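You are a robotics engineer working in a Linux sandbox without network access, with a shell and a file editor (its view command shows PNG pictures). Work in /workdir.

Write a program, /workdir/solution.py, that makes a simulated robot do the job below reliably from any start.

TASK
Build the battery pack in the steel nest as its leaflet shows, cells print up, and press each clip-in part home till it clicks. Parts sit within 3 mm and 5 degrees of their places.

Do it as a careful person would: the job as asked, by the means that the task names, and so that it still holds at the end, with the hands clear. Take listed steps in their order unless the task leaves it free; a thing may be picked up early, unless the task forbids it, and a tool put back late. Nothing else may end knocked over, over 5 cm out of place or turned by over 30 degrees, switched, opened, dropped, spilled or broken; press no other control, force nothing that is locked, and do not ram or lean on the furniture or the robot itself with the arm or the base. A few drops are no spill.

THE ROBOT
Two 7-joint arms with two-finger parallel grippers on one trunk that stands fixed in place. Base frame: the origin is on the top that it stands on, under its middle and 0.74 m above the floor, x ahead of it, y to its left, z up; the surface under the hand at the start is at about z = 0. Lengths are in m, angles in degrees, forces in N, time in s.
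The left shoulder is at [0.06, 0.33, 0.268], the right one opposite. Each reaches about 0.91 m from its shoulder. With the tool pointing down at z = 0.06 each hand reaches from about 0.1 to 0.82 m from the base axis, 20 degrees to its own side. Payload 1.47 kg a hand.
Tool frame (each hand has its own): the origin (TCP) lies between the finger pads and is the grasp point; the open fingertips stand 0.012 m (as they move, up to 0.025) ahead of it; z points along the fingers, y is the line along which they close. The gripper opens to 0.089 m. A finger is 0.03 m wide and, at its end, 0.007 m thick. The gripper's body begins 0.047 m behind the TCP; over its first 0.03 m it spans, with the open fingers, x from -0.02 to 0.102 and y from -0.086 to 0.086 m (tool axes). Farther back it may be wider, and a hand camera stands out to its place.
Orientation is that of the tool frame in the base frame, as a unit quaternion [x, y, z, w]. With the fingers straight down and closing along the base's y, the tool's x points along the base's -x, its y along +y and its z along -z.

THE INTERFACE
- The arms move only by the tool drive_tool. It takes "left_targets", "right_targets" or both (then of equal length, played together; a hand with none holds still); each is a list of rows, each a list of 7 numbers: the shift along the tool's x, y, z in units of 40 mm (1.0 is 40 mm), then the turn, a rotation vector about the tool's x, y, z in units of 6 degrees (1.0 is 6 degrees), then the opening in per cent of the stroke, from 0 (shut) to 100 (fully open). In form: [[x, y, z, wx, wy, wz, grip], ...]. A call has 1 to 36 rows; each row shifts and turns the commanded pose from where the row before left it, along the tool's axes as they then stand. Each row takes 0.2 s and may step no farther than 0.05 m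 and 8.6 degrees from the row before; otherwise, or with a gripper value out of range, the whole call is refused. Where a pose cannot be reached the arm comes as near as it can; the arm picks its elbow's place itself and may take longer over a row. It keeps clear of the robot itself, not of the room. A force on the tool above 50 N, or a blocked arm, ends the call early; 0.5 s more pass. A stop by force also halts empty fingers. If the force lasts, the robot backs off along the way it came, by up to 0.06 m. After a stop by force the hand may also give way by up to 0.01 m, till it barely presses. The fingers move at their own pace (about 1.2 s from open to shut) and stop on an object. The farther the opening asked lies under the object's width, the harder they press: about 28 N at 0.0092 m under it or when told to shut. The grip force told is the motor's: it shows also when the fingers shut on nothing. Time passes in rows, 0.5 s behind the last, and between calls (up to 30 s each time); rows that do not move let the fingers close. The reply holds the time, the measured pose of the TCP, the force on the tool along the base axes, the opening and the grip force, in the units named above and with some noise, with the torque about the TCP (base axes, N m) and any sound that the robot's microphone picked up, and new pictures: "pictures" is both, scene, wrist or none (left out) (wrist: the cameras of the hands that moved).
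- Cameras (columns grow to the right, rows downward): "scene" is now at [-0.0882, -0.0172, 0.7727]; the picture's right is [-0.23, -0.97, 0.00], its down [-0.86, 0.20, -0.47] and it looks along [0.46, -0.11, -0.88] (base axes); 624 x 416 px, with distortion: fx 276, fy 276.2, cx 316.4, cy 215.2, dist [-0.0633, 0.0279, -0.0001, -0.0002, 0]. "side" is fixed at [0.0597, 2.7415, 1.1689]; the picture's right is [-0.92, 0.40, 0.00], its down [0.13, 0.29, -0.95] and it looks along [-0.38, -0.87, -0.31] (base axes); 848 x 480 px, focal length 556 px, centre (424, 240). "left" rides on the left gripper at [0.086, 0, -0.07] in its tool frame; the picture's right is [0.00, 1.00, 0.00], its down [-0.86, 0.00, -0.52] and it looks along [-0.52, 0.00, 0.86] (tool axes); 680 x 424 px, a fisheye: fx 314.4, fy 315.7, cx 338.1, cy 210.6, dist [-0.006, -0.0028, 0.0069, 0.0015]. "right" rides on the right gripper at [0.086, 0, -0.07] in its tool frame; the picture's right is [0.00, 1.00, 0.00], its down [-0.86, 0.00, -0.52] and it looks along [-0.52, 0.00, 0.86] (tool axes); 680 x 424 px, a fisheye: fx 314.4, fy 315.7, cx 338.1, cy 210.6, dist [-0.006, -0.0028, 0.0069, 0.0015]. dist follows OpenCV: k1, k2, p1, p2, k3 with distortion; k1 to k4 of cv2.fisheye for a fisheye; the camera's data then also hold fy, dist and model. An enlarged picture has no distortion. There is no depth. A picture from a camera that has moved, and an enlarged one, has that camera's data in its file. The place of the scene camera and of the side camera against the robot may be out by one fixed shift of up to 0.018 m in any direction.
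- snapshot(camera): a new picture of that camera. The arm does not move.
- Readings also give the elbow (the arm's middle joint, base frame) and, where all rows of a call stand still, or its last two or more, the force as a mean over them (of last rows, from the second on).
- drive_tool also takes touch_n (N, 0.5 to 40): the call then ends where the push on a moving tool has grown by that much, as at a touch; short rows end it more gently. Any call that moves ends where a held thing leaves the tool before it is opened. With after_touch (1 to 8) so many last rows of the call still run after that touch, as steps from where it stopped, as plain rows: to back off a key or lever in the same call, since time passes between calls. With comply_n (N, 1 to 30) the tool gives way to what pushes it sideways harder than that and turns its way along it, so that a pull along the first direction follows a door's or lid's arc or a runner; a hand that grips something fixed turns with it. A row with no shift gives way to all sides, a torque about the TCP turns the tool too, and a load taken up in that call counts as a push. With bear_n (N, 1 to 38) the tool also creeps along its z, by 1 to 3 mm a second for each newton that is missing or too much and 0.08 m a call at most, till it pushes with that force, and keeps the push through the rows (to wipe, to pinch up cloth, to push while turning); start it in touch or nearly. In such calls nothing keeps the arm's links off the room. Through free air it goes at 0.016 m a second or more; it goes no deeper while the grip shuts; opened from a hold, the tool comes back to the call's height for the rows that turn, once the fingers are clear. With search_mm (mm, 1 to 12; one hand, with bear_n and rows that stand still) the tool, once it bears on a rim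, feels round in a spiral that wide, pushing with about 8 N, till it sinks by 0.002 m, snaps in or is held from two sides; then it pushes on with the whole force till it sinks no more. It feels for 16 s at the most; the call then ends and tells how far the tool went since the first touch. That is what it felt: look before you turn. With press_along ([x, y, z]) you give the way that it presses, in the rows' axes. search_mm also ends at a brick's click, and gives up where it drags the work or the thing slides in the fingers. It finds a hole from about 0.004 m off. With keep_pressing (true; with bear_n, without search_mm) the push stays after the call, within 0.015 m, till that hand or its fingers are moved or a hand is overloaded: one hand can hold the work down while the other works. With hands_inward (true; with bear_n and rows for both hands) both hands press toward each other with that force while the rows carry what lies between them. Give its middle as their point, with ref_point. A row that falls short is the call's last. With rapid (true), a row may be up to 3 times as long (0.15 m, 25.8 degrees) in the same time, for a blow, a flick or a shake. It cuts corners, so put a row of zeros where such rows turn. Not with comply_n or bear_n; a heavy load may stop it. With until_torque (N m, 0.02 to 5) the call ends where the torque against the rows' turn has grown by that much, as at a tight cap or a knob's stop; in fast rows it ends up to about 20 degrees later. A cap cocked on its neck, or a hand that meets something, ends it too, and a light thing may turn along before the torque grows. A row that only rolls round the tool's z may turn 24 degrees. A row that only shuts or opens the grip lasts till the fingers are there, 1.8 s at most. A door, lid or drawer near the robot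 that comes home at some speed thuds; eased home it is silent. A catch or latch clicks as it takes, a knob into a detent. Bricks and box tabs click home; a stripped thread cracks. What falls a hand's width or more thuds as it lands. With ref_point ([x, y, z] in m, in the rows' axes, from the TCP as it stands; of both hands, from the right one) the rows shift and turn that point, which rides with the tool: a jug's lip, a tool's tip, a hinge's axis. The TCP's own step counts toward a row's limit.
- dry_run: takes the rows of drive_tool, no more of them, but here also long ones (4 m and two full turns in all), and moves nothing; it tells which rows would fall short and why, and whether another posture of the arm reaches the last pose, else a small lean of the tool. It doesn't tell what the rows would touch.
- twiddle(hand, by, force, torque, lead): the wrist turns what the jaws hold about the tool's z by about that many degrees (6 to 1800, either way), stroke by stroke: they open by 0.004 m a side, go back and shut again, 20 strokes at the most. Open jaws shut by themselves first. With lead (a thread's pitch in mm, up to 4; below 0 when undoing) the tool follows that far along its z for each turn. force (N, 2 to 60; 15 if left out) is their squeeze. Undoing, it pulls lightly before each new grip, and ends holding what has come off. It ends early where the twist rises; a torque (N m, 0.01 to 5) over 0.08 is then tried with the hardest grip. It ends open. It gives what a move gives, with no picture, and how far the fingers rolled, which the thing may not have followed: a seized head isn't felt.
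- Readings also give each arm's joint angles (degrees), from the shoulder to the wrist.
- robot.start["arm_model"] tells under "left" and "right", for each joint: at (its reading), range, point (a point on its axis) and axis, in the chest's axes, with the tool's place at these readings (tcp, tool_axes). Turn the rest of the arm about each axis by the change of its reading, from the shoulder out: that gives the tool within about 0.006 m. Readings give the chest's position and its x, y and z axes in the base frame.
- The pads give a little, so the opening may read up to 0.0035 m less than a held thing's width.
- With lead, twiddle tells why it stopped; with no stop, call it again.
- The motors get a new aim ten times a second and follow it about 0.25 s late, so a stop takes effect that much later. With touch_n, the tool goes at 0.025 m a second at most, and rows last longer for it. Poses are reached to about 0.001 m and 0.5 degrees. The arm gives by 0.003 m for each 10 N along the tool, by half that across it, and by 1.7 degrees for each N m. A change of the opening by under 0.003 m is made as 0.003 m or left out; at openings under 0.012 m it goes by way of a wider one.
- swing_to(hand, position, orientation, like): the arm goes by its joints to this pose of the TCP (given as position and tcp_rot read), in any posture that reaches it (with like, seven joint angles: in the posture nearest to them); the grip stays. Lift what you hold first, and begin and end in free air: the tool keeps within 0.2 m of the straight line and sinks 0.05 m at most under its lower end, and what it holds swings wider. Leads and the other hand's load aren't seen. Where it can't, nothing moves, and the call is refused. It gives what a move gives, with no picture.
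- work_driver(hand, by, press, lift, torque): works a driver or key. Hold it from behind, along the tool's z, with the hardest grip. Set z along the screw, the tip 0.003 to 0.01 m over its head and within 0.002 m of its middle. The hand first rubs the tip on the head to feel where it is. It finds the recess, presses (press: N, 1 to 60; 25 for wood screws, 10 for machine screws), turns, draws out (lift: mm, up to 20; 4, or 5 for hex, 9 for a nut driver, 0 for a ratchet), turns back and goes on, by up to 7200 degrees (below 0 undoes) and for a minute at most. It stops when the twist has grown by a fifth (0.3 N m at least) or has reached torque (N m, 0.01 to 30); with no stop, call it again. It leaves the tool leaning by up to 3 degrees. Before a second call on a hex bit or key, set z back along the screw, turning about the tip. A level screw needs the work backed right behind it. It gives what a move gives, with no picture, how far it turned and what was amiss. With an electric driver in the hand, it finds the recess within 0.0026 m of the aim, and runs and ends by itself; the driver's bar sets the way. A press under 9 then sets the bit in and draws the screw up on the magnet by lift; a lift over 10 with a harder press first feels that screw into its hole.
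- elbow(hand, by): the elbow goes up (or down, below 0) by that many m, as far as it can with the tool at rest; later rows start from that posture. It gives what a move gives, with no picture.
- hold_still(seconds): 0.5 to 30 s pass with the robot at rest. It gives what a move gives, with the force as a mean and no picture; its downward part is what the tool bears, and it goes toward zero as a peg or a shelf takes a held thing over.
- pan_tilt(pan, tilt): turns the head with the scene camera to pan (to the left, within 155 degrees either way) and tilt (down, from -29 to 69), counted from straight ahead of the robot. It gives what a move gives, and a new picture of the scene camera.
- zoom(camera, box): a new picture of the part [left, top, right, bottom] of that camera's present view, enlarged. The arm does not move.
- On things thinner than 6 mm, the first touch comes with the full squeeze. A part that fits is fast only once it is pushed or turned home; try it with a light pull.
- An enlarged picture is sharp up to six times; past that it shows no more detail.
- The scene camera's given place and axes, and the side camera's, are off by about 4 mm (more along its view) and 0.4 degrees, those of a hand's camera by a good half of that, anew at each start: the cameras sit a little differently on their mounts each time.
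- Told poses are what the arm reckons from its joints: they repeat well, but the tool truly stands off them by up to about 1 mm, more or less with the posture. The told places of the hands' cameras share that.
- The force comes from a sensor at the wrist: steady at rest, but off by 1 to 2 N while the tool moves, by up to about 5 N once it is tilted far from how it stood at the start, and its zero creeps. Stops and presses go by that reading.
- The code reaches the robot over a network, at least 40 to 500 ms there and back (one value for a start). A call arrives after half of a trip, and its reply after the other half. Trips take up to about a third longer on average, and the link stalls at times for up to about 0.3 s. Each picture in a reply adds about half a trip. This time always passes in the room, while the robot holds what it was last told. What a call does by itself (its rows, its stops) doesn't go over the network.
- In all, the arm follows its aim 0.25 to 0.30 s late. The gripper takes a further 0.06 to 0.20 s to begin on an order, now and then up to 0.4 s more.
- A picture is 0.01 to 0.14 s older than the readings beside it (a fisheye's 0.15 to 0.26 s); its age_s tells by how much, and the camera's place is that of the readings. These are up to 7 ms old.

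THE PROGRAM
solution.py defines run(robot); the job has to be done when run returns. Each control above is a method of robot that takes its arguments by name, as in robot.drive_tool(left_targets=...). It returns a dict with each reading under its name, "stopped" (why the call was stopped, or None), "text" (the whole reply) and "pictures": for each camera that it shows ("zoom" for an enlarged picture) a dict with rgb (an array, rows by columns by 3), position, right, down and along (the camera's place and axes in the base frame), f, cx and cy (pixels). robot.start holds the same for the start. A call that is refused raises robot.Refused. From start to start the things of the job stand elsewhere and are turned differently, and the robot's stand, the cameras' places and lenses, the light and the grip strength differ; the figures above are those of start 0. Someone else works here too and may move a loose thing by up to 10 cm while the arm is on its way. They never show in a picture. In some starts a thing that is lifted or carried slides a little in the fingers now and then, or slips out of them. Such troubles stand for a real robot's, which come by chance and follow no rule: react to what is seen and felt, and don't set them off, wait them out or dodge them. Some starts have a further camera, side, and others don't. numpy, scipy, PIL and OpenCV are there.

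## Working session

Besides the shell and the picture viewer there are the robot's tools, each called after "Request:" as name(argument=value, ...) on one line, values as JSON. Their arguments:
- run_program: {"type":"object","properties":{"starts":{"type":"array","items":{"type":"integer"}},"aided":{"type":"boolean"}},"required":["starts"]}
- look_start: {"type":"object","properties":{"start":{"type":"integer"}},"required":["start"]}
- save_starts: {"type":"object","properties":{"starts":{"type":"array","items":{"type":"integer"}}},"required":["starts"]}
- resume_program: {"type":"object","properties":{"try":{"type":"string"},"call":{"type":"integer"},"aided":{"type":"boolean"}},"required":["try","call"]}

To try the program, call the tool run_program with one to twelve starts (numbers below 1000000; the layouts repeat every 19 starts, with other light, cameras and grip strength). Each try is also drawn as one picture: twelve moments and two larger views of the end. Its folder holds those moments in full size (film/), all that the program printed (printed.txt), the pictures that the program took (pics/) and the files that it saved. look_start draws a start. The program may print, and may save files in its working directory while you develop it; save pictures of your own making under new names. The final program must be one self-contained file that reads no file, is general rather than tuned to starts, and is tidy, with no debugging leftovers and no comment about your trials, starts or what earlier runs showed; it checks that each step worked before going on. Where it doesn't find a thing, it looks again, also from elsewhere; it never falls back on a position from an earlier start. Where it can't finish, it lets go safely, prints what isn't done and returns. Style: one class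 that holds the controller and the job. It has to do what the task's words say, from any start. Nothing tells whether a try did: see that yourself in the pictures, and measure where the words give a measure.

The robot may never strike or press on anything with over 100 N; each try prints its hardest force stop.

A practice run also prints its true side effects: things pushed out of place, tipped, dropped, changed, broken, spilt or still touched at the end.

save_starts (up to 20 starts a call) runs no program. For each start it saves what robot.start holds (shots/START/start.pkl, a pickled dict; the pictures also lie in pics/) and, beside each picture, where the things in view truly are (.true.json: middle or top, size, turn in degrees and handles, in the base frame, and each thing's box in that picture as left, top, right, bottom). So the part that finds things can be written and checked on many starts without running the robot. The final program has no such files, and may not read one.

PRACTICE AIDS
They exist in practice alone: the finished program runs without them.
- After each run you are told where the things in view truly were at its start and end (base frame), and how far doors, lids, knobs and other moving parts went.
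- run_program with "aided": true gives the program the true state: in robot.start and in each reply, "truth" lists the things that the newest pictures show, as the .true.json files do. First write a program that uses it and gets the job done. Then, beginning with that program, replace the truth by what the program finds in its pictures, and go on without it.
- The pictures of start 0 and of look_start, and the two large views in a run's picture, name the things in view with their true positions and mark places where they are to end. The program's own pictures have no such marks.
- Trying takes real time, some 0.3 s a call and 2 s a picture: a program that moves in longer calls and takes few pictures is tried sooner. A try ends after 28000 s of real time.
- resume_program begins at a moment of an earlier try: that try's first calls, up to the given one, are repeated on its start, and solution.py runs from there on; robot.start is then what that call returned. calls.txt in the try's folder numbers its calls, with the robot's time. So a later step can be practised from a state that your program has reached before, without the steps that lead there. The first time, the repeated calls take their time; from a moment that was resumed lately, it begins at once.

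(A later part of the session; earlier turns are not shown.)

```bash
cd /workdir; ls dev dev/src; wc -l dev/src/*; cat dev/src/00_geometry.py dev/src/10_shapes.py
```

```text
dev:
a.png
b.png
base0.py
bundle.py
cal.pkl
core0.py
data.py
fit1.pkl
fit1.py
fit2.py
lst.py
m0.png
m1.png
ml.py
mlog.py
models0.py
mont.py
p1.py
r3.py
rect.py
rect2.py
src
t_collect.py
t_reach.py

dev/src:
00_geometry.py
10_shapes.py
20_pictures.py
30_class.py
40_arm.py
50_camera.py
55_match.py
   70 dev/src/00_geometry.py
  210 dev/src/10_shapes.py
   63 dev/src/20_pictures.py
   16 dev/src/30_class.py
  210 dev/src/40_arm.py
   48 dev/src/50_camera.py
  147 dev/src/55_match.py
  764 total
"""Builds the battery pack in its steel nest, as the leaflet shows.

Every part is found and measured with the hand cameras, by matching its drawing against the edges
and colours in the pictures. A planner picks a grip that is clear both where the part lies and
where it goes; a part that lies wrong is first stood up on the kit board. Each part is looked at
again in the hand and in its seat, and the clip-in parts are pressed home with the shut fingertips.

Lengths are in mm, angles in degrees, forces in N. A pose is a 4 x 4 matrix.
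"""
import itertools
from types import SimpleNamespace as Record

import cv2
import numpy as np
from numpy.linalg import inv, norm
from scipy.spatial.transform import Rotation

# ---------------------------------------------------------------------------------- geometry

X, Y, Z = np.eye(3)
HANDS = ("right", "left")


def pose(at=(0, 0, 0), turn=(0, 0, 0)):
    """A pose from a place and either a rotation vector or a rotation matrix."""
    result = np.eye(4)
    result[:3, 3] = at
    result[:3, :3] = turn if np.ndim(turn) == 2 else Rotation.from_rotvec(turn, degrees=True).as_matrix()
    return result


def carry(poses, points):
    """The points as one pose, or each of a stack of poses, carries them."""
    return points @ np.swapaxes(poses[..., :3, :3], -1, -2) + poses[..., None, :3, 3]


def shifted(poses, by):
    result = poses.copy()
    result[..., :3, 3] += by
    return result


def turn_between(a, b):
    """The rotation vector from pose a to pose b, in a's axes."""
    return Rotation.from_matrix(a[:3, :3].T @ b[:3, :3]).as_rotvec(degrees=True)


def blend(a, b, share):
    return shifted(a, share * (b[:3, 3] - a[:3, 3])) @ pose(turn=share * turn_between(a, b))


def unit(vectors):
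    return vectors / (norm(vectors, axis=-1, keepdims=True) + 1e-12)


def angle_between(a, b):
    return np.degrees(np.arccos(np.clip(np.sum(unit(a) * unit(b), axis=-1), -1, 1)))


def spaced(low, high, step):
    """Evenly spaced values from low to high, both included, at most step apart."""
    return np.linspace(low, high, int(np.ceil(abs(high - low) / step - 1e-9)) + 1)


def lattice(*axes):
    return np.array(list(itertools.product(*axes)), float)


POINTING_DOWN = pose(turn=180 * Y)

# ------------------------------------------------------------------------------------ shapes
# A shape is a list of six-sided solids. Each part is drawn as it sits in the pack: the origin is
# under its middle, x points to the pack's terminal end and z up.

FACES = np.array([[0, 2, 3, 1], [4, 5, 7, 6], [0, 1, 5, 4], [2, 6, 7, 3], [0, 4, 6, 2], [1, 3, 7, 5]])
EDGES = [(*sorted(set(FACES[i]) & set(FACES[j])), i, j)
         for i, j in itertools.combinations(range(6), 2) if set(FACES[i]) & set(FACES[j])]


def solid(colour, x, y, z, taper=0.0, bevel=0.0):
    """A box from its three ranges; one number stands for a range about zero.

    taper draws the top in: on all sides, or by (low x, high x, low y, high y).
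    """
    x, y, z = (r if np.ndim(r) else (-r, r) for r in (x, y, z))
    corners = lattice(z, y, x)[:, ::-1].copy()
    x0, x1, y0, y1 = np.broadcast_to(taper, 4)
    corners[4:, :2] += [[x0, y0], [-x1, y0], [x0, -y1], [-x1, -y1]]
    return [Record(colour=colour, corners=corners, bevel=bevel)]


def placed(solids, where):
    return [Record(colour=s.colour, corners=carry(where, s.corners), bevel=s.bevel) for s in solids]


def paired(solids, axis=1):
    """The solids together with their mirror images along the axis."""
    flip = 1 - 2 * np.eye(3)[axis]
    order = np.arange(8) ^ (1 << axis)
    return solids + [Record(colour=s.colour, corners=s.corners[order] * flip, bevel=s.bevel) for s in solids]


def post(colour, x, y, z, taper):
    """A box whose top, between the last two heights, is drawn in."""
    return solid(colour, x, y, z[:2]) + solid(colour, x, y, z[1:], taper)


def socket(colour, at, outer, inner, z, lead_in):
    """Four walls round a hole that widens between the last two heights."""
    sides = post(colour, outer[0], (inner[1], outer[1]), z, (0, 0, lead_in, 0))
    ends = post(colour, (inner[0], outer[0]), outer[1], z, (lead_in, 0, 0, 0))
    return placed(paired(sides) + paired(ends, 0), pose((*at, 0)))


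DRAWINGS = {
    "nest": solid("steel", 88, 41.8, (3, 15), bevel=0.6)
    + paired(post("white", (73.7, 81.2), 18, (15, 17.5, 20.3), 1.45), 0)
    + paired(paired(post("white", (48.2, 68.2), (27.55, 35.1), (15, 17.5, 20.3), 1.45), 0)),
    "kit board": solid("beige", 280, (-85, 215), (-8, 0)),
    "holders": socket("grey", (250, 97), (10, 15), (6.6, 11.6), (0, 4, 6), 1.2)
    + socket("grey", (250, 25.7), (6, 12.7), (0.9, 7.6), (0, 4.6, 6.6), 1.2)
    + solid("grey", (130, 135), (87, 112), (0, 8)) + solid("grey", (185, 190), (87, 112), (0, 8))
    + solid("grey", (145, 175), (163, 191), (0, 8)),
    "chassis": solid("black", 73.1, 26.95, (0, 7.75), bevel=0.6)
    + paired(post("black", (-66.9, -54.1), (18.64, 24.06), (7.75, 27.9, 29.9), 1.17)
             + post("black", (-1.95, 10.7), (18.64, 24.06), (7.75, 27.9, 29.9), 1.17)
             + post("black", (10.65, 14.1), (12.05, 24.06), (7.75, 27.9, 29.9), 1.0)
             + post("black", (66.8, 70.5), (21, 24.06), (7.75, 13.9, 15.8), 1.0))
    + post("black", (-69.1, -66.7), 24.06, (7.75, 27.9, 29.9), 1.0)
    + socket("black", (22.35, 0), (7.8, 16.8), (5.3, 14.35), (7.75, 9.8, 11.3), 0.94),
    "protection board": solid("green", 16.95, 20.4, (0, 1.35))
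    + socket("white", (8, 0), (8.8, 13.8), (6.23, 11.24), (1.35, 4.5, 6), 1.03)
    + socket("black", (-9, 0), (4.44, 10.85), (1.08, 7.47), (1.35, 8, 10), 1.25),
    "cell": solid("blue", 38.1, 17.8, (0, 10.35), bevel=1.2)
    + solid("amber", (31.1, 37.2), 17, (10.35, 10.45))
    + paired(solid("steel", (38.1, 44.4), (3.95, 9.2), (4.65, 4.95))),
    "spacer pad": solid("pink", 38, 18, (0, 4.5), bevel=0.3),
    "tab bridge": solid("white", 4.08, 12.88, (0, 1.3), -0.8) + solid("white", 4.88, 13.68, (1.3, 22.5))
    + paired(solid("copper", (-4.85, -0.4), (3.4, 9.25), (22.5, 22.6))),
    "terminal block": solid("black", 5.1, 10.1, (0, 1.3), -0.9) + post("black", 6, 11, (1.3, 31.6, 33.5), 1.26)
    + paired(solid("gold", 3.6, (0.5, 3.9), (33.5, 33.6)) + solid("gold", 3.6, (4.9, 8.3), (33.5, 33.6))),
    "fuse": solid("red", 2.45, 9.47, (6.6, 18.5), bevel=0.5) + paired(solid("steel", 0.4, (2, 7.2), (0, 6.6))),
    "cover": paired(solid("yellow", 73.1, (24.5, 26.95), (0, 26.8)) + solid("yellow", 73.1, (11.6, 26.95), (26.8, 29.3)))
    + paired(solid("yellow", (70.7, 73.1), 26.95, (0, 26.8)), 0)
    + solid("yellow", (-73.1, 49.5), 26.95, (26.8, 29.3)) + solid("yellow", (62.8, 73.1), 26.95, (26.8, 29.3))
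    + solid("black", (-61, 28.8), 19.75, (29.3, 29.45)),
    "terminal cap": solid("orange", 9.05, 14.05, (8, 10.85))
    + paired(solid("orange", 9.05, (11.3, 14.05), (0, 8))) + paired(solid("orange", (6.3, 9.05), 14.05, (0, 8)), 0),
}


def planes_of(solids):
    """The outward planes of the solids' faces: solid, face, (normal, offset)."""
    quads = np.array([s.corners for s in solids])[:, FACES]
    normals = unit(np.cross(quads[:, :, 2] - quads[:, :, 0], quads[:, :, 3] - quads[:, :, 1]))
    return np.dstack([normals, -np.sum(normals * quads.mean(2), axis=2)])


def heights_over(planes, points):
    return (points @ planes[..., :3].reshape(-1, 3).T + planes[..., 3].ravel()).reshape(len(points), *planes.shape[:2])


def inside(planes, points):
    return (heights_over(planes, points).max(2) < 0).any(1)


def hidden(planes, points, eye):
    """Which of the points one of the solids hides from the eye."""
    start = heights_over(planes, points) + 0.02
    slope = heights_over(planes, eye[None]) + 0.02 - start
    crossing = -start / np.where(np.abs(slope) < 1e-9, 1e-9, slope)
    enter = np.where(slope < 0, crossing, 0).max(2, initial=0)
    leave = np.where(slope >= 0, crossing, 1).min(2, initial=1)
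    return (enter < leave - 1e-4).any(1)


def edge_samples(solids, planes, step):
    """Points along the edges that show, with the edge's direction and its two faces' normals."""
    rows = []
    for body, faces in zip(solids, planes):
        for a, b, i, j in EDGES:
            along = body.corners[b] - body.corners[a]
            count = max(1, round(norm(along) / step)) if norm(along) > 1.4 else 0
            rows += [[*(body.corners[a] + along * (k + 0.5) / count), *unit(along), *faces[i, :3], *faces[j, :3], body.bevel]
                     for k in range(count)]
    rows = np.array(rows)
    points, along, first, second = (rows[:, k:k + 3] for k in (0, 3, 6, 9))
    buried, seam = True, False
    for own, other in ((first, second), (second, first)):
        inward = np.cross(along, own)
        inward *= -np.sign(np.sum(inward * other, axis=1))[:, None]
        covered = inside(planes, points + 0.2 * inward + 0.1 * own)
        goes_on = inside(planes, points - 0.2 * inward - 0.03 * own) & ~inside(planes, points - 0.2 * inward + 0.03 * own)
        buried, seam = buried & covered, seam | (goes_on & ~covered)
    rows = rows[~(buried | seam)]
    return Record(points=rows[:, :3], along=rows[:, 3:6], first=rows[:, 6:9], second=rows[:, 9:12], bevel=rows[:, 12:])


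def face_samples(solids, planes, step):
    """Points spread over the faces that show, with their normals, colours and areas."""
    points, normals, colours, areas = [], [], [], []
    for body, faces in zip(solids, planes):
        for (a, b, c, d), plane in zip(body.corners[FACES], faces):
            sides = norm(b - a), norm(d - a)
            if min(sides) < 1.2:
                continue
            shares = lattice(*[(np.arange(n) + 0.5) / n for n in (max(2, round(side / step)) for side in sides)])
            for u, v in shares:
                points.append((1 - v) * ((1 - u) * a + u * b) + v * ((1 - u) * d + u * c))
                normals.append(plane[:3])
                colours.append(body.colour)
                areas.append(sides[0] * sides[1] / len(shares))
    points, normals, colours, areas = map(np.array, (points, normals, colours, areas))
    show = ~inside(planes, points + 0.05 * normals)
    return Record(points=points[show], normals=normals[show], colours=colours[show], areas=areas[show])


def shape_of(solids):
    corners = np.concatenate([s.corners for s in solids])
    low, high = corners.min(0), corners.max(0)
    size, planes = norm(high - low), planes_of(solids)
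    return Record(solids=solids, planes=planes, corners=corners, low=low, high=high, middle=(low + high) / 2, size=size,
                  edges=edge_samples(solids, planes, size / 40), faces=face_samples(solids, planes, size / 18))


def resting_turns(shape, tilts):
    """The ways in which a shape can lie: on any face that it can stand on, the broad ones also tilted."""
    turns, extent = [], shape.high - shape.low
    for up in np.vstack([np.eye(3), -np.eye(3)]):
        footing = extent[up == 0].min() / (extent @ np.abs(up))
        if footing > 0.24:
            flat = pose(turn=Rotation.align_vectors([Z], [up])[0].as_matrix())
            leans = [pose(turn=tilt * np.array([np.cos(a), np.sin(a), 0])) for tilt in tilts if footing > 0.9
                     for a in np.linspace(0, 2 * np.pi, tilt // 2, endpoint=False)]
            turns += [pose(turn=yaw * Z) @ lean @ flat for lean in [np.eye(4)] + leans for yaw in range(0, 360, 9)]
    return np.array(turns) @ pose(-shape.middle)


SHAPES = {kind: shape_of(solids) for kind, solids in DRAWINGS.items()}
SHAPES["kit"] = shape_of(DRAWINGS["kit board"] + DRAWINGS["nest"])

# The hand, in its tool frame.

FINGER_HALF_WIDTH = 16.0
FULL_OPENING = 88.9
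HAND_BODY = (solid("white", 27, 52, (-100, -47)) + solid("white", 38, 50, (-170, -100))
             + solid("black", (-62, -35), 18, (-127, -82)) + solid("black", (68, 108), 24, (-106, -65))
             + solid("white", 48, 48, (-290, -170)))


def finger_reach(opening):
    """How far the fingertips stand ahead of the tool's origin."""
    return 24.8 - 55 * (1 - np.sqrt(1 - ((opening / 2 - 9) / 55) ** 2))


def finger_solids(opening):
    side, tip = opening / 2, finger_reach(opening)
    return paired(solid("black", FINGER_HALF_WIDTH, (side, side + 7), (tip - 41, tip))
                  + solid("black", 7.5, (side + 7, side + 12.5), (tip - 41, tip - 10))
                  + solid("black", 14, (side - 1, side + 46), (-60, tip - 41), (0, 0, 0, 26)))


def wire_points(solids, step):
    """Points along all edges of the solids."""
    return np.concatenate([np.linspace(s.corners[a], s.corners[b], int(norm(s.corners[b] - s.corners[a]) / step) + 2)
                           for s in solids for a, b, _, _ in EDGES])


HAND_BODY_POINTS = np.concatenate([wire_points(HAND_BODY, 25), face_samples(HAND_BODY, planes_of(HAND_BODY), 25).points])
ARM_COLUMN = solid("white", 55, 55, (0, 14)) + solid("white", 42, 42, (0, 340))
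HEAD_POLE = solid("black", (-110, 35), 40, (0, 800))
POSTURE_SEEDS = np.array([[0, 0, 0, 120, 0, 60, 0], [-60, 0, 60, 140, 60, 60, 0], [60, 0, -60, 140, -60, 60, 0],
                          [0, 10, 30, 150, 140, 0, 0], [0, 10, -30, 150, -140, 0, 0]], float)

# Room that is left for whatever else stands on the table: round the kit board (in the nest's
# frame), and everywhere as long as the kit board has not been found.
OUTSKIRTS = (solid("", (370, 900), 700, (0, 140)) + solid("", (-900, -400), 700, (0, 140)) + solid("", (-400, -305), 700, (0, 30))
             + [s for k in range(8) for s in solid("", 900, (250 + 20 * k, 700), (0, 35 * (k + 1)))])
UNEXPLORED = solid("", 1200, 1200, (0, 250))
```

```bash
cd /workdir; cat dev/src/20_pictures.py dev/src/30_class.py dev/src/40_arm.py
```

```text
# ---------------------------------------------------------------------------------- pictures


def camera_pose(picture):
    axes = np.transpose([picture["right"], picture["down"], picture["along"]])
    return pose(1000 * np.array(picture["position"]), Rotation.from_matrix(axes).as_matrix())


def pixels(view, seen):
    """Where points, given in the camera's frame, lie in an enlarged picture."""
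    return seen[..., :2] / np.maximum(seen[..., 2:], 1) * view.f + view.centre


def softened(view, blur):
    """The picture, blurred, on a scale on which steps in dark and in bright parts count alike."""
    level = max(0, round(2 * np.log2(blur / 0.8)))
    if level not in view.cache:
        view.cache[level] = cv2.GaussianBlur(np.sqrt(view.rgb.astype(np.float32) / 255 + 0.002), (0, 0), 0.8 * 2 ** (level / 2))
    return view.cache[level]


def read_off(image, at):
    at = at.astype(np.float32)
    return cv2.remap(image, at[..., 0], at[..., 1], cv2.INTER_LINEAR, borderMode=cv2.BORDER_REPLICATE)


def in_picture(view, at):
    return np.all((at > 4) & (at < np.array(view.rgb.shape[1::-1]) - 5), axis=-1)


def edges_across(view, at, normals, step):
    """Looks for steps in colour along each normal: their offsets, in steps, and their strengths."""
    offsets = np.arange(-8, 9)
    image, line = softened(view, 0.6 * step), at[:, None] + step * offsets[:, None] * normals[:, None]
    sideways = 2 * step * normals[:, None, ::-1] * [1, -1]
    profile = sum(read_off(image, line + k * sideways) for k in (-1, 0, 1)) / 3
    slope = norm(profile[:, 2:] - profile[:, :-2], axis=2)
    before, here, after = slope[:, :-2], slope[:, 1:-1], slope[:, 2:]
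    fine = np.clip(0.5 * (before - after) / np.minimum(before - 2 * here + after, -1e-9), -0.5, 0.5)
    return offsets[2:-2] + fine, ((here >= before) & (here > after)) * here ** 2 / (here ** 2 + 0.02 ** 2)


def edge_maps(image):
    """For eight directions of the normal: how much of an edge each pixel is."""
    dx, dy = (cv2.Sobel(image, cv2.CV_32F, *order) / 8 for order in ((1, 0), (0, 1)))
    xx, xy, yy = (np.sum(a * b, axis=2) for a, b in ((dx, dx), (dx, dy), (dy, dy)))
    energy = xx + yy + 1e-9
    maps = [energy / (energy + 0.025 ** 2) * ((xx * np.cos(a) ** 2 + xy * np.sin(2 * a) + yy * np.sin(a) ** 2) / energy) ** 4
            for a in np.arange(8) * np.pi / 8]
    return [cv2.GaussianBlur(m.astype(np.float32), (0, 0), 0.6) for m in maps]


def outline_seen(edges, eye):
    """Where the edges appear from the eye, allowing for their bevels; which face it; which are silhouette."""
    sight = unit(eye - edges.points)
    first, second = np.sum(sight * edges.first, axis=1), np.sum(sight * edges.second, axis=1)
    outward, grazing = unit(edges.first + edges.second), unit(np.cross(edges.along, sight))
    grazing *= np.sign(np.sum(grazing * outward, axis=1))[:, None]
    silhouette = first * second < 0
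    points = edges.points + edges.bevel * (np.where(silhouette[:, None], grazing, outward) - edges.first - edges.second)
    return points, np.maximum(first, second) > 0.03, silhouette


class PackBuilder:
    def __init__(self, robot):
        self.robot = robot
        self.reading = robot.start
        self.chest = pose(1000 * np.array(robot.start["chest position"]), np.transpose(robot.start["chest axes"]))
        self.aim = {hand: self.tool(hand) for hand in HANDS}
        self.agreed = dict.fromkeys(HANDS, 1)
        self.opening = dict.fromkeys(HANDS, FULL_OPENING)
        self.mount = {hand: inv(self.aim[hand]) @ camera_pose(robot.start["pictures"][hand]) for hand in HANDS}
        self.correction = {}
        self.working = None
        self.load = None
        self.nest = None
        self.table = 0.0
        self.parts = []

    # ------------------------------------------------------------------------------- the arms

    def tool(self, hand):
        """The pose of the tool as the arm last told it."""
        return pose(1000 * np.array(self.reading[hand + "_position"]),
                    Rotation.from_quat(self.reading[hand + "_tcp_rot"]).as_matrix())

    def joints(self, hand):
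        return np.array(self.reading[hand + "_joint angles"])

    def gap(self, hand):
        return 1000 * self.reading[hand + "_opening"]

    def force(self, hand):
        return np.array(self.reading[hand + "_wrist_force"])

    def column(self, hand):
        return carry(self.chest, 1000 * np.array(self.robot.start["arm_model"][hand]["point"][:1]))[0] * [1, 1, 0]

    def forward(self, hand, joints):
        """For each row of joint angles: the tool's pose and the places and axes of the joints."""
        model = self.robot.start["arm_model"][hand]
        frames = np.tile(self.chest, (len(joints), 1, 1))
        places, axes = [], []
        for point, axis, turn in zip(1000 * np.array(model["point"]), unit(np.array(model["axis"])), (joints - model["at"]).T):
            places.append(carry(frames, point[None])[:, 0])
            axes.append(frames[:, :3, :3] @ axis)
            step = np.tile(np.eye(4), (len(joints), 1, 1))
            step[:, :3, :3] = Rotation.from_rotvec(np.outer(turn, axis), degrees=True).as_matrix()
            step[:, :3, 3] = point - step[:, :3, :3] @ point
            frames = frames @ step
        tool = pose(1000 * np.array(model["tcp"]), Rotation.from_matrix(np.transpose(model["tool_axes"])).as_matrix())
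        return frames @ tool, np.stack(places, 1), np.stack(axes, 1)

    def solve(self, hand, goals, joints):
        """Joint angles that reach the goals, found from the given ones, and how awkward each posture is."""
        low, high = np.transpose(self.robot.start["arm_model"][hand]["range"])
        joints = joints.copy()
        for sweep in range(32):
            tools, places, axes = self.forward(hand, joints)
            twist = Rotation.from_matrix(goals[:, :3, :3] @ np.swapaxes(tools[:, :3, :3], 1, 2)).as_rotvec()
            error = np.hstack([(goals - tools)[:, :3, 3] / 300, twist])
            slopes = np.dstack([np.cross(axes, tools[:, None, :3, 3] - places) / 300, axes])
            free = np.clip(np.minimum(joints - low, high - joints) / 25, 0.05, 1) ** 2
            free[:, 6] = 1
            wish = -np.radians(joints) * [0, 0, 0.15, 0, 0.05, 0, 0] * free * (sweep < 24)
            weighted = slopes * free[:, :, None]
            rest = error - np.einsum("nj,njk->nk", wish, slopes)
            pull = np.linalg.solve(np.swapaxes(slopes, 1, 2) @ weighted + 1e-3 * np.eye(6), rest[..., None])
            step = wish + (weighted @ pull)[..., 0]
            joints += np.degrees(step / np.maximum(1, np.abs(step).max(1, keepdims=True) / 0.5))
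            joints[:, 6] = (joints[:, 6] + 180) % 360 - 180
            joints[:, :6] = np.clip(joints[:, :6], low[:6] + 1, high[:6] - 1)
        room = np.minimum(joints - low, high - joints)
        cost = (np.sum(np.maximum(0, 1 - room / 18) ** 2, axis=1) * 2 + np.sum((joints[:, [2, 4]] / 130) ** 2, axis=1)
                + np.maximum(0, 1 - joints[:, 3] / 55) * 4 + np.maximum(0, 1 - (places[:, 4, 2] - 60) / 60) * 4)
        return joints, np.where((norm(error, axis=1) < 0.004) & (room[:, 6] > 4), cost, np.inf)

    def postures(self, hand, goals):
        """The most natural posture for each goal and its awkwardness, infinite where there is none."""
        model = self.robot.start["arm_model"][hand]
        side = np.sign(model["axis"][0][2])
        outward = goals[:, :3, 3] - 200 * goals[:, :3, 2] - self.column(hand)
        bearing = side * np.degrees(np.arctan2(outward[:, 1], outward[:, 0]))
        best, cost = np.zeros((len(goals), 7)), np.full(len(goals), np.inf)
        for seed in POSTURE_SEEDS:
            todo = np.flatnonzero(cost > 1.0)
            if len(todo):
                joints, trial = self.solve(hand, goals[todo], seed + np.outer(bearing[todo], np.eye(7)[0]))
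                better = trial < cost[todo]
                best[todo[better]], cost[todo[better]] = joints[better], trial[better]
        return best, cost

    def rows(self, hand, waypoints, step, turn):
        """The rows that take the commanded pose through the waypoints."""
        rows, last = [], self.aim[hand]
        for goal in waypoints:
            shift, twist = goal[:3, 3] - last[:3, 3], turn_between(last, goal)
            count = int(max(1, np.ceil(norm(shift) / step), np.ceil(norm(twist) / turn)))
            for k in range(count):
                along = blend(last, goal, k / count)[:3, :3].T @ shift
                rows.append([*map(float, along / count / 40), *map(float, twist / count / 6),
                             float(np.clip(100 * self.opening[hand] / FULL_OPENING, 0, 100))])
            last = goal
        return rows

    def rehearse(self, hand, waypoints):
        """What the robot says to these waypoints, without moving."""
        try:
            return self.robot.dry_run(**{hand + "_targets": self.rows(hand, waypoints, 1000, 170)})["text"]
        except self.robot.Refused:
            return "would fall short"

    def in_reach(self, hand, waypoints):
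        return "fall short" not in self.rehearse(hand, waypoints)

    def drive(self, hand, waypoints, step=40.0, turn=8.0, **options):
        """Moves the tool through the waypoints. False if a touch or anything else ended the move early.

        Rows count from the commanded pose, which the arm doesn't tell, so it is tracked here and
        averaged against the readings.
        """
        rows = self.rows(hand, waypoints, step, turn)
        for first in range(0, len(rows), 36):
            self.reading = self.robot.drive_tool(**{hand + "_targets": rows[first:first + 36]}, **options)
            if self.reading["stopped"]:
                break
        told, goal = self.tool(hand), waypoints[-1]
        astray = norm((told - goal)[:3, 3]) > 2 or norm(turn_between(told, goal)) > 1
        far = norm((goal - self.aim[hand])[:3, 3]) > 100
        self.agreed[hand] = 1 if self.reading["stopped"] or astray or far else min(self.agreed[hand] + 1, 4)
        self.aim[hand] = blend(goal, told, 1 / self.agreed[hand])
        return not self.reading["stopped"] and norm((told - goal)[:3, 3]) < 5 and norm(turn_between(told, goal)) < 3

    def set_opening(self, hand, opening):
        if opening != self.opening[hand]:
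            self.opening[hand] = opening
            self.reading = self.robot.drive_tool(**{hand + "_targets": self.rows(hand, [self.aim[hand]], 40, 8)})

    def route(self, hand, goal, joints):
        """Waypoints that take the hand and its load over everything on the table to the goal."""
        start, column = self.aim[hand], self.column(hand)
        swing = joints - self.joints(hand)
        count = int(np.clip(max(norm((goal - start)[:3, 3]) / 36, np.abs(swing).max() / 7.5), 2, 26))
        shares = np.linspace(0, 1, count + 1)[:, None]
        path = self.forward(hand, self.joints(hand) + shares * swing)[0]
        path[0], path[-1] = start, goal
        line = start[:3, 3] + shares * (goal - start)[:3, 3]
        outward = (line - column) * [1, 1, 0]
        nearest = min(280, *norm(outward[[0, -1]], axis=1))
        path[:, :3, 3] = line + unit(outward) * np.maximum(0, nearest - norm(outward, axis=1, keepdims=True))
        points = [HAND_BODY_POINTS, wire_points(finger_solids(self.opening[hand]), 20)]
        if self.load and self.load.hand == hand:
            points.append(carry(self.load.pose, SHAPES[self.load.part.kind].corners))
        points = carry(path, np.concatenate(points))
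        floor = np.maximum(self.relief(20, outskirts=True)(points) + 15, self.table + 55)
        level = np.max(path[:, 2, 3] + np.max(floor - points[..., 2], axis=1))
        path[:, 2, 3] = np.maximum(path[:, 2, 3], level)
        return [*path, goal]

    def travel(self, hand, goal, joints, then=()):
        """Brings the tool to the goal, so that it can go on through the further poses. False if it can't."""
        pace = (25, 6) if self.load else (40, 8)
        path = self.route(hand, goal, joints)
        verdict = self.rehearse(hand, [*path, *then])
        if "fall short" not in verdict:
            return self.drive(hand, path, *pace)
        if "no clear posture" in verdict:
            return False
        level = max(max(p[2, 3] for p in path) + 70, self.table + 200)
        above_start, above_goal = (shifted(p, (level - p[2, 3]) * Z) for p in (self.aim[hand], goal))
        like, cost = self.solve(hand, above_goal[None], joints[None])
        if not np.isfinite(cost[0]) or not self.drive(hand, [above_start], *pace):
            return False
        try:
            self.reading = self.robot.swing_to(hand=hand, position=(above_goal[:3, 3] / 1000).tolist(), like=like[0].tolist(),
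                                               orientation=Rotation.from_matrix(above_goal[:3, :3]).as_quat().tolist())
        except self.robot.Refused:
            return False
        self.aim[hand], self.agreed[hand] = self.tool(hand), 1
        return self.in_reach(hand, [goal, *then]) and self.drive(hand, [goal], *pace)

    def park(self, hand):
        """Moves the hand out to its own side, clear of the work."""
        column = self.column(hand)
        spot = column + [105, 385 * np.sign(column[1]), 330]
        goals = np.array([pose(spot, yaw * Z) @ POINTING_DOWN for yaw in range(0, 360, 30)])
        joints, cost = self.postures(hand, goals)
        order = np.argsort(cost + np.abs(joints - self.joints(hand)).max(1) / 100)
        return any(self.travel(hand, goals[k], joints[k]) for k in order[:3])

    def take_over(self, hand):
        """Makes this the working hand: the other one leaves the table first."""
        if hand != self.working:
            self.park(next(other for other in HANDS if other != hand))
            self.working = hand

    # ------------------------------------------------------------------- what is on the table

    def scenery(self, without=None):
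        """The solids of everything whose place is known, in the base frame."""
        if self.nest is None:
            return []
        solids = placed(DRAWINGS["kit board"] + DRAWINGS["holders"] + DRAWINGS["nest"], self.nest)
        for part in self.parts:
            if part.pose is not None and part is not without and not (self.load and part is self.load.part):
                solids += placed(DRAWINGS[part.kind], part.pose)
        return solids

    def relief(self, margin, without=None, outskirts=False, columns=False):
        """A function that gives the height of what stands under points, with everything widened by the margin."""
        solids = self.scenery(without)
        if outskirts:
            solids += placed(OUTSKIRTS, self.nest) if self.nest is not None else UNEXPLORED
        if columns:
            solids += placed(HEAD_POLE, np.eye(4)) + [s for hand in HANDS for s in placed(ARM_COLUMN, pose(self.column(hand)))]
        cell, corner = max(0.4, abs(margin) / 5), np.array([-300, -1100])
        heights = np.zeros((int(2000 / cell), int(1200 / cell)), np.float32)
        for body in sorted(solids, key=lambda s: s.corners[:, 2].max()):
            outline = cv2.convexHull(np.int32(16 * (body.corners[:, :2] - corner) / cell))
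            top = float(body.corners[:, 2].max() - self.table)
            cv2.fillConvexPoly(heights, outline, top, shift=4)
            if margin > 0:
                cv2.polylines(heights, [outline], True, top, max(1, round(2 * margin / cell)), shift=4)

        def under(points):
            at = np.clip(((points[..., :2] - corner) / cell + 0.5).astype(int), 0, np.array(heights.shape[::-1]) - 1)
            return heights[at[..., 1], at[..., 0]] + self.table
        return under
```

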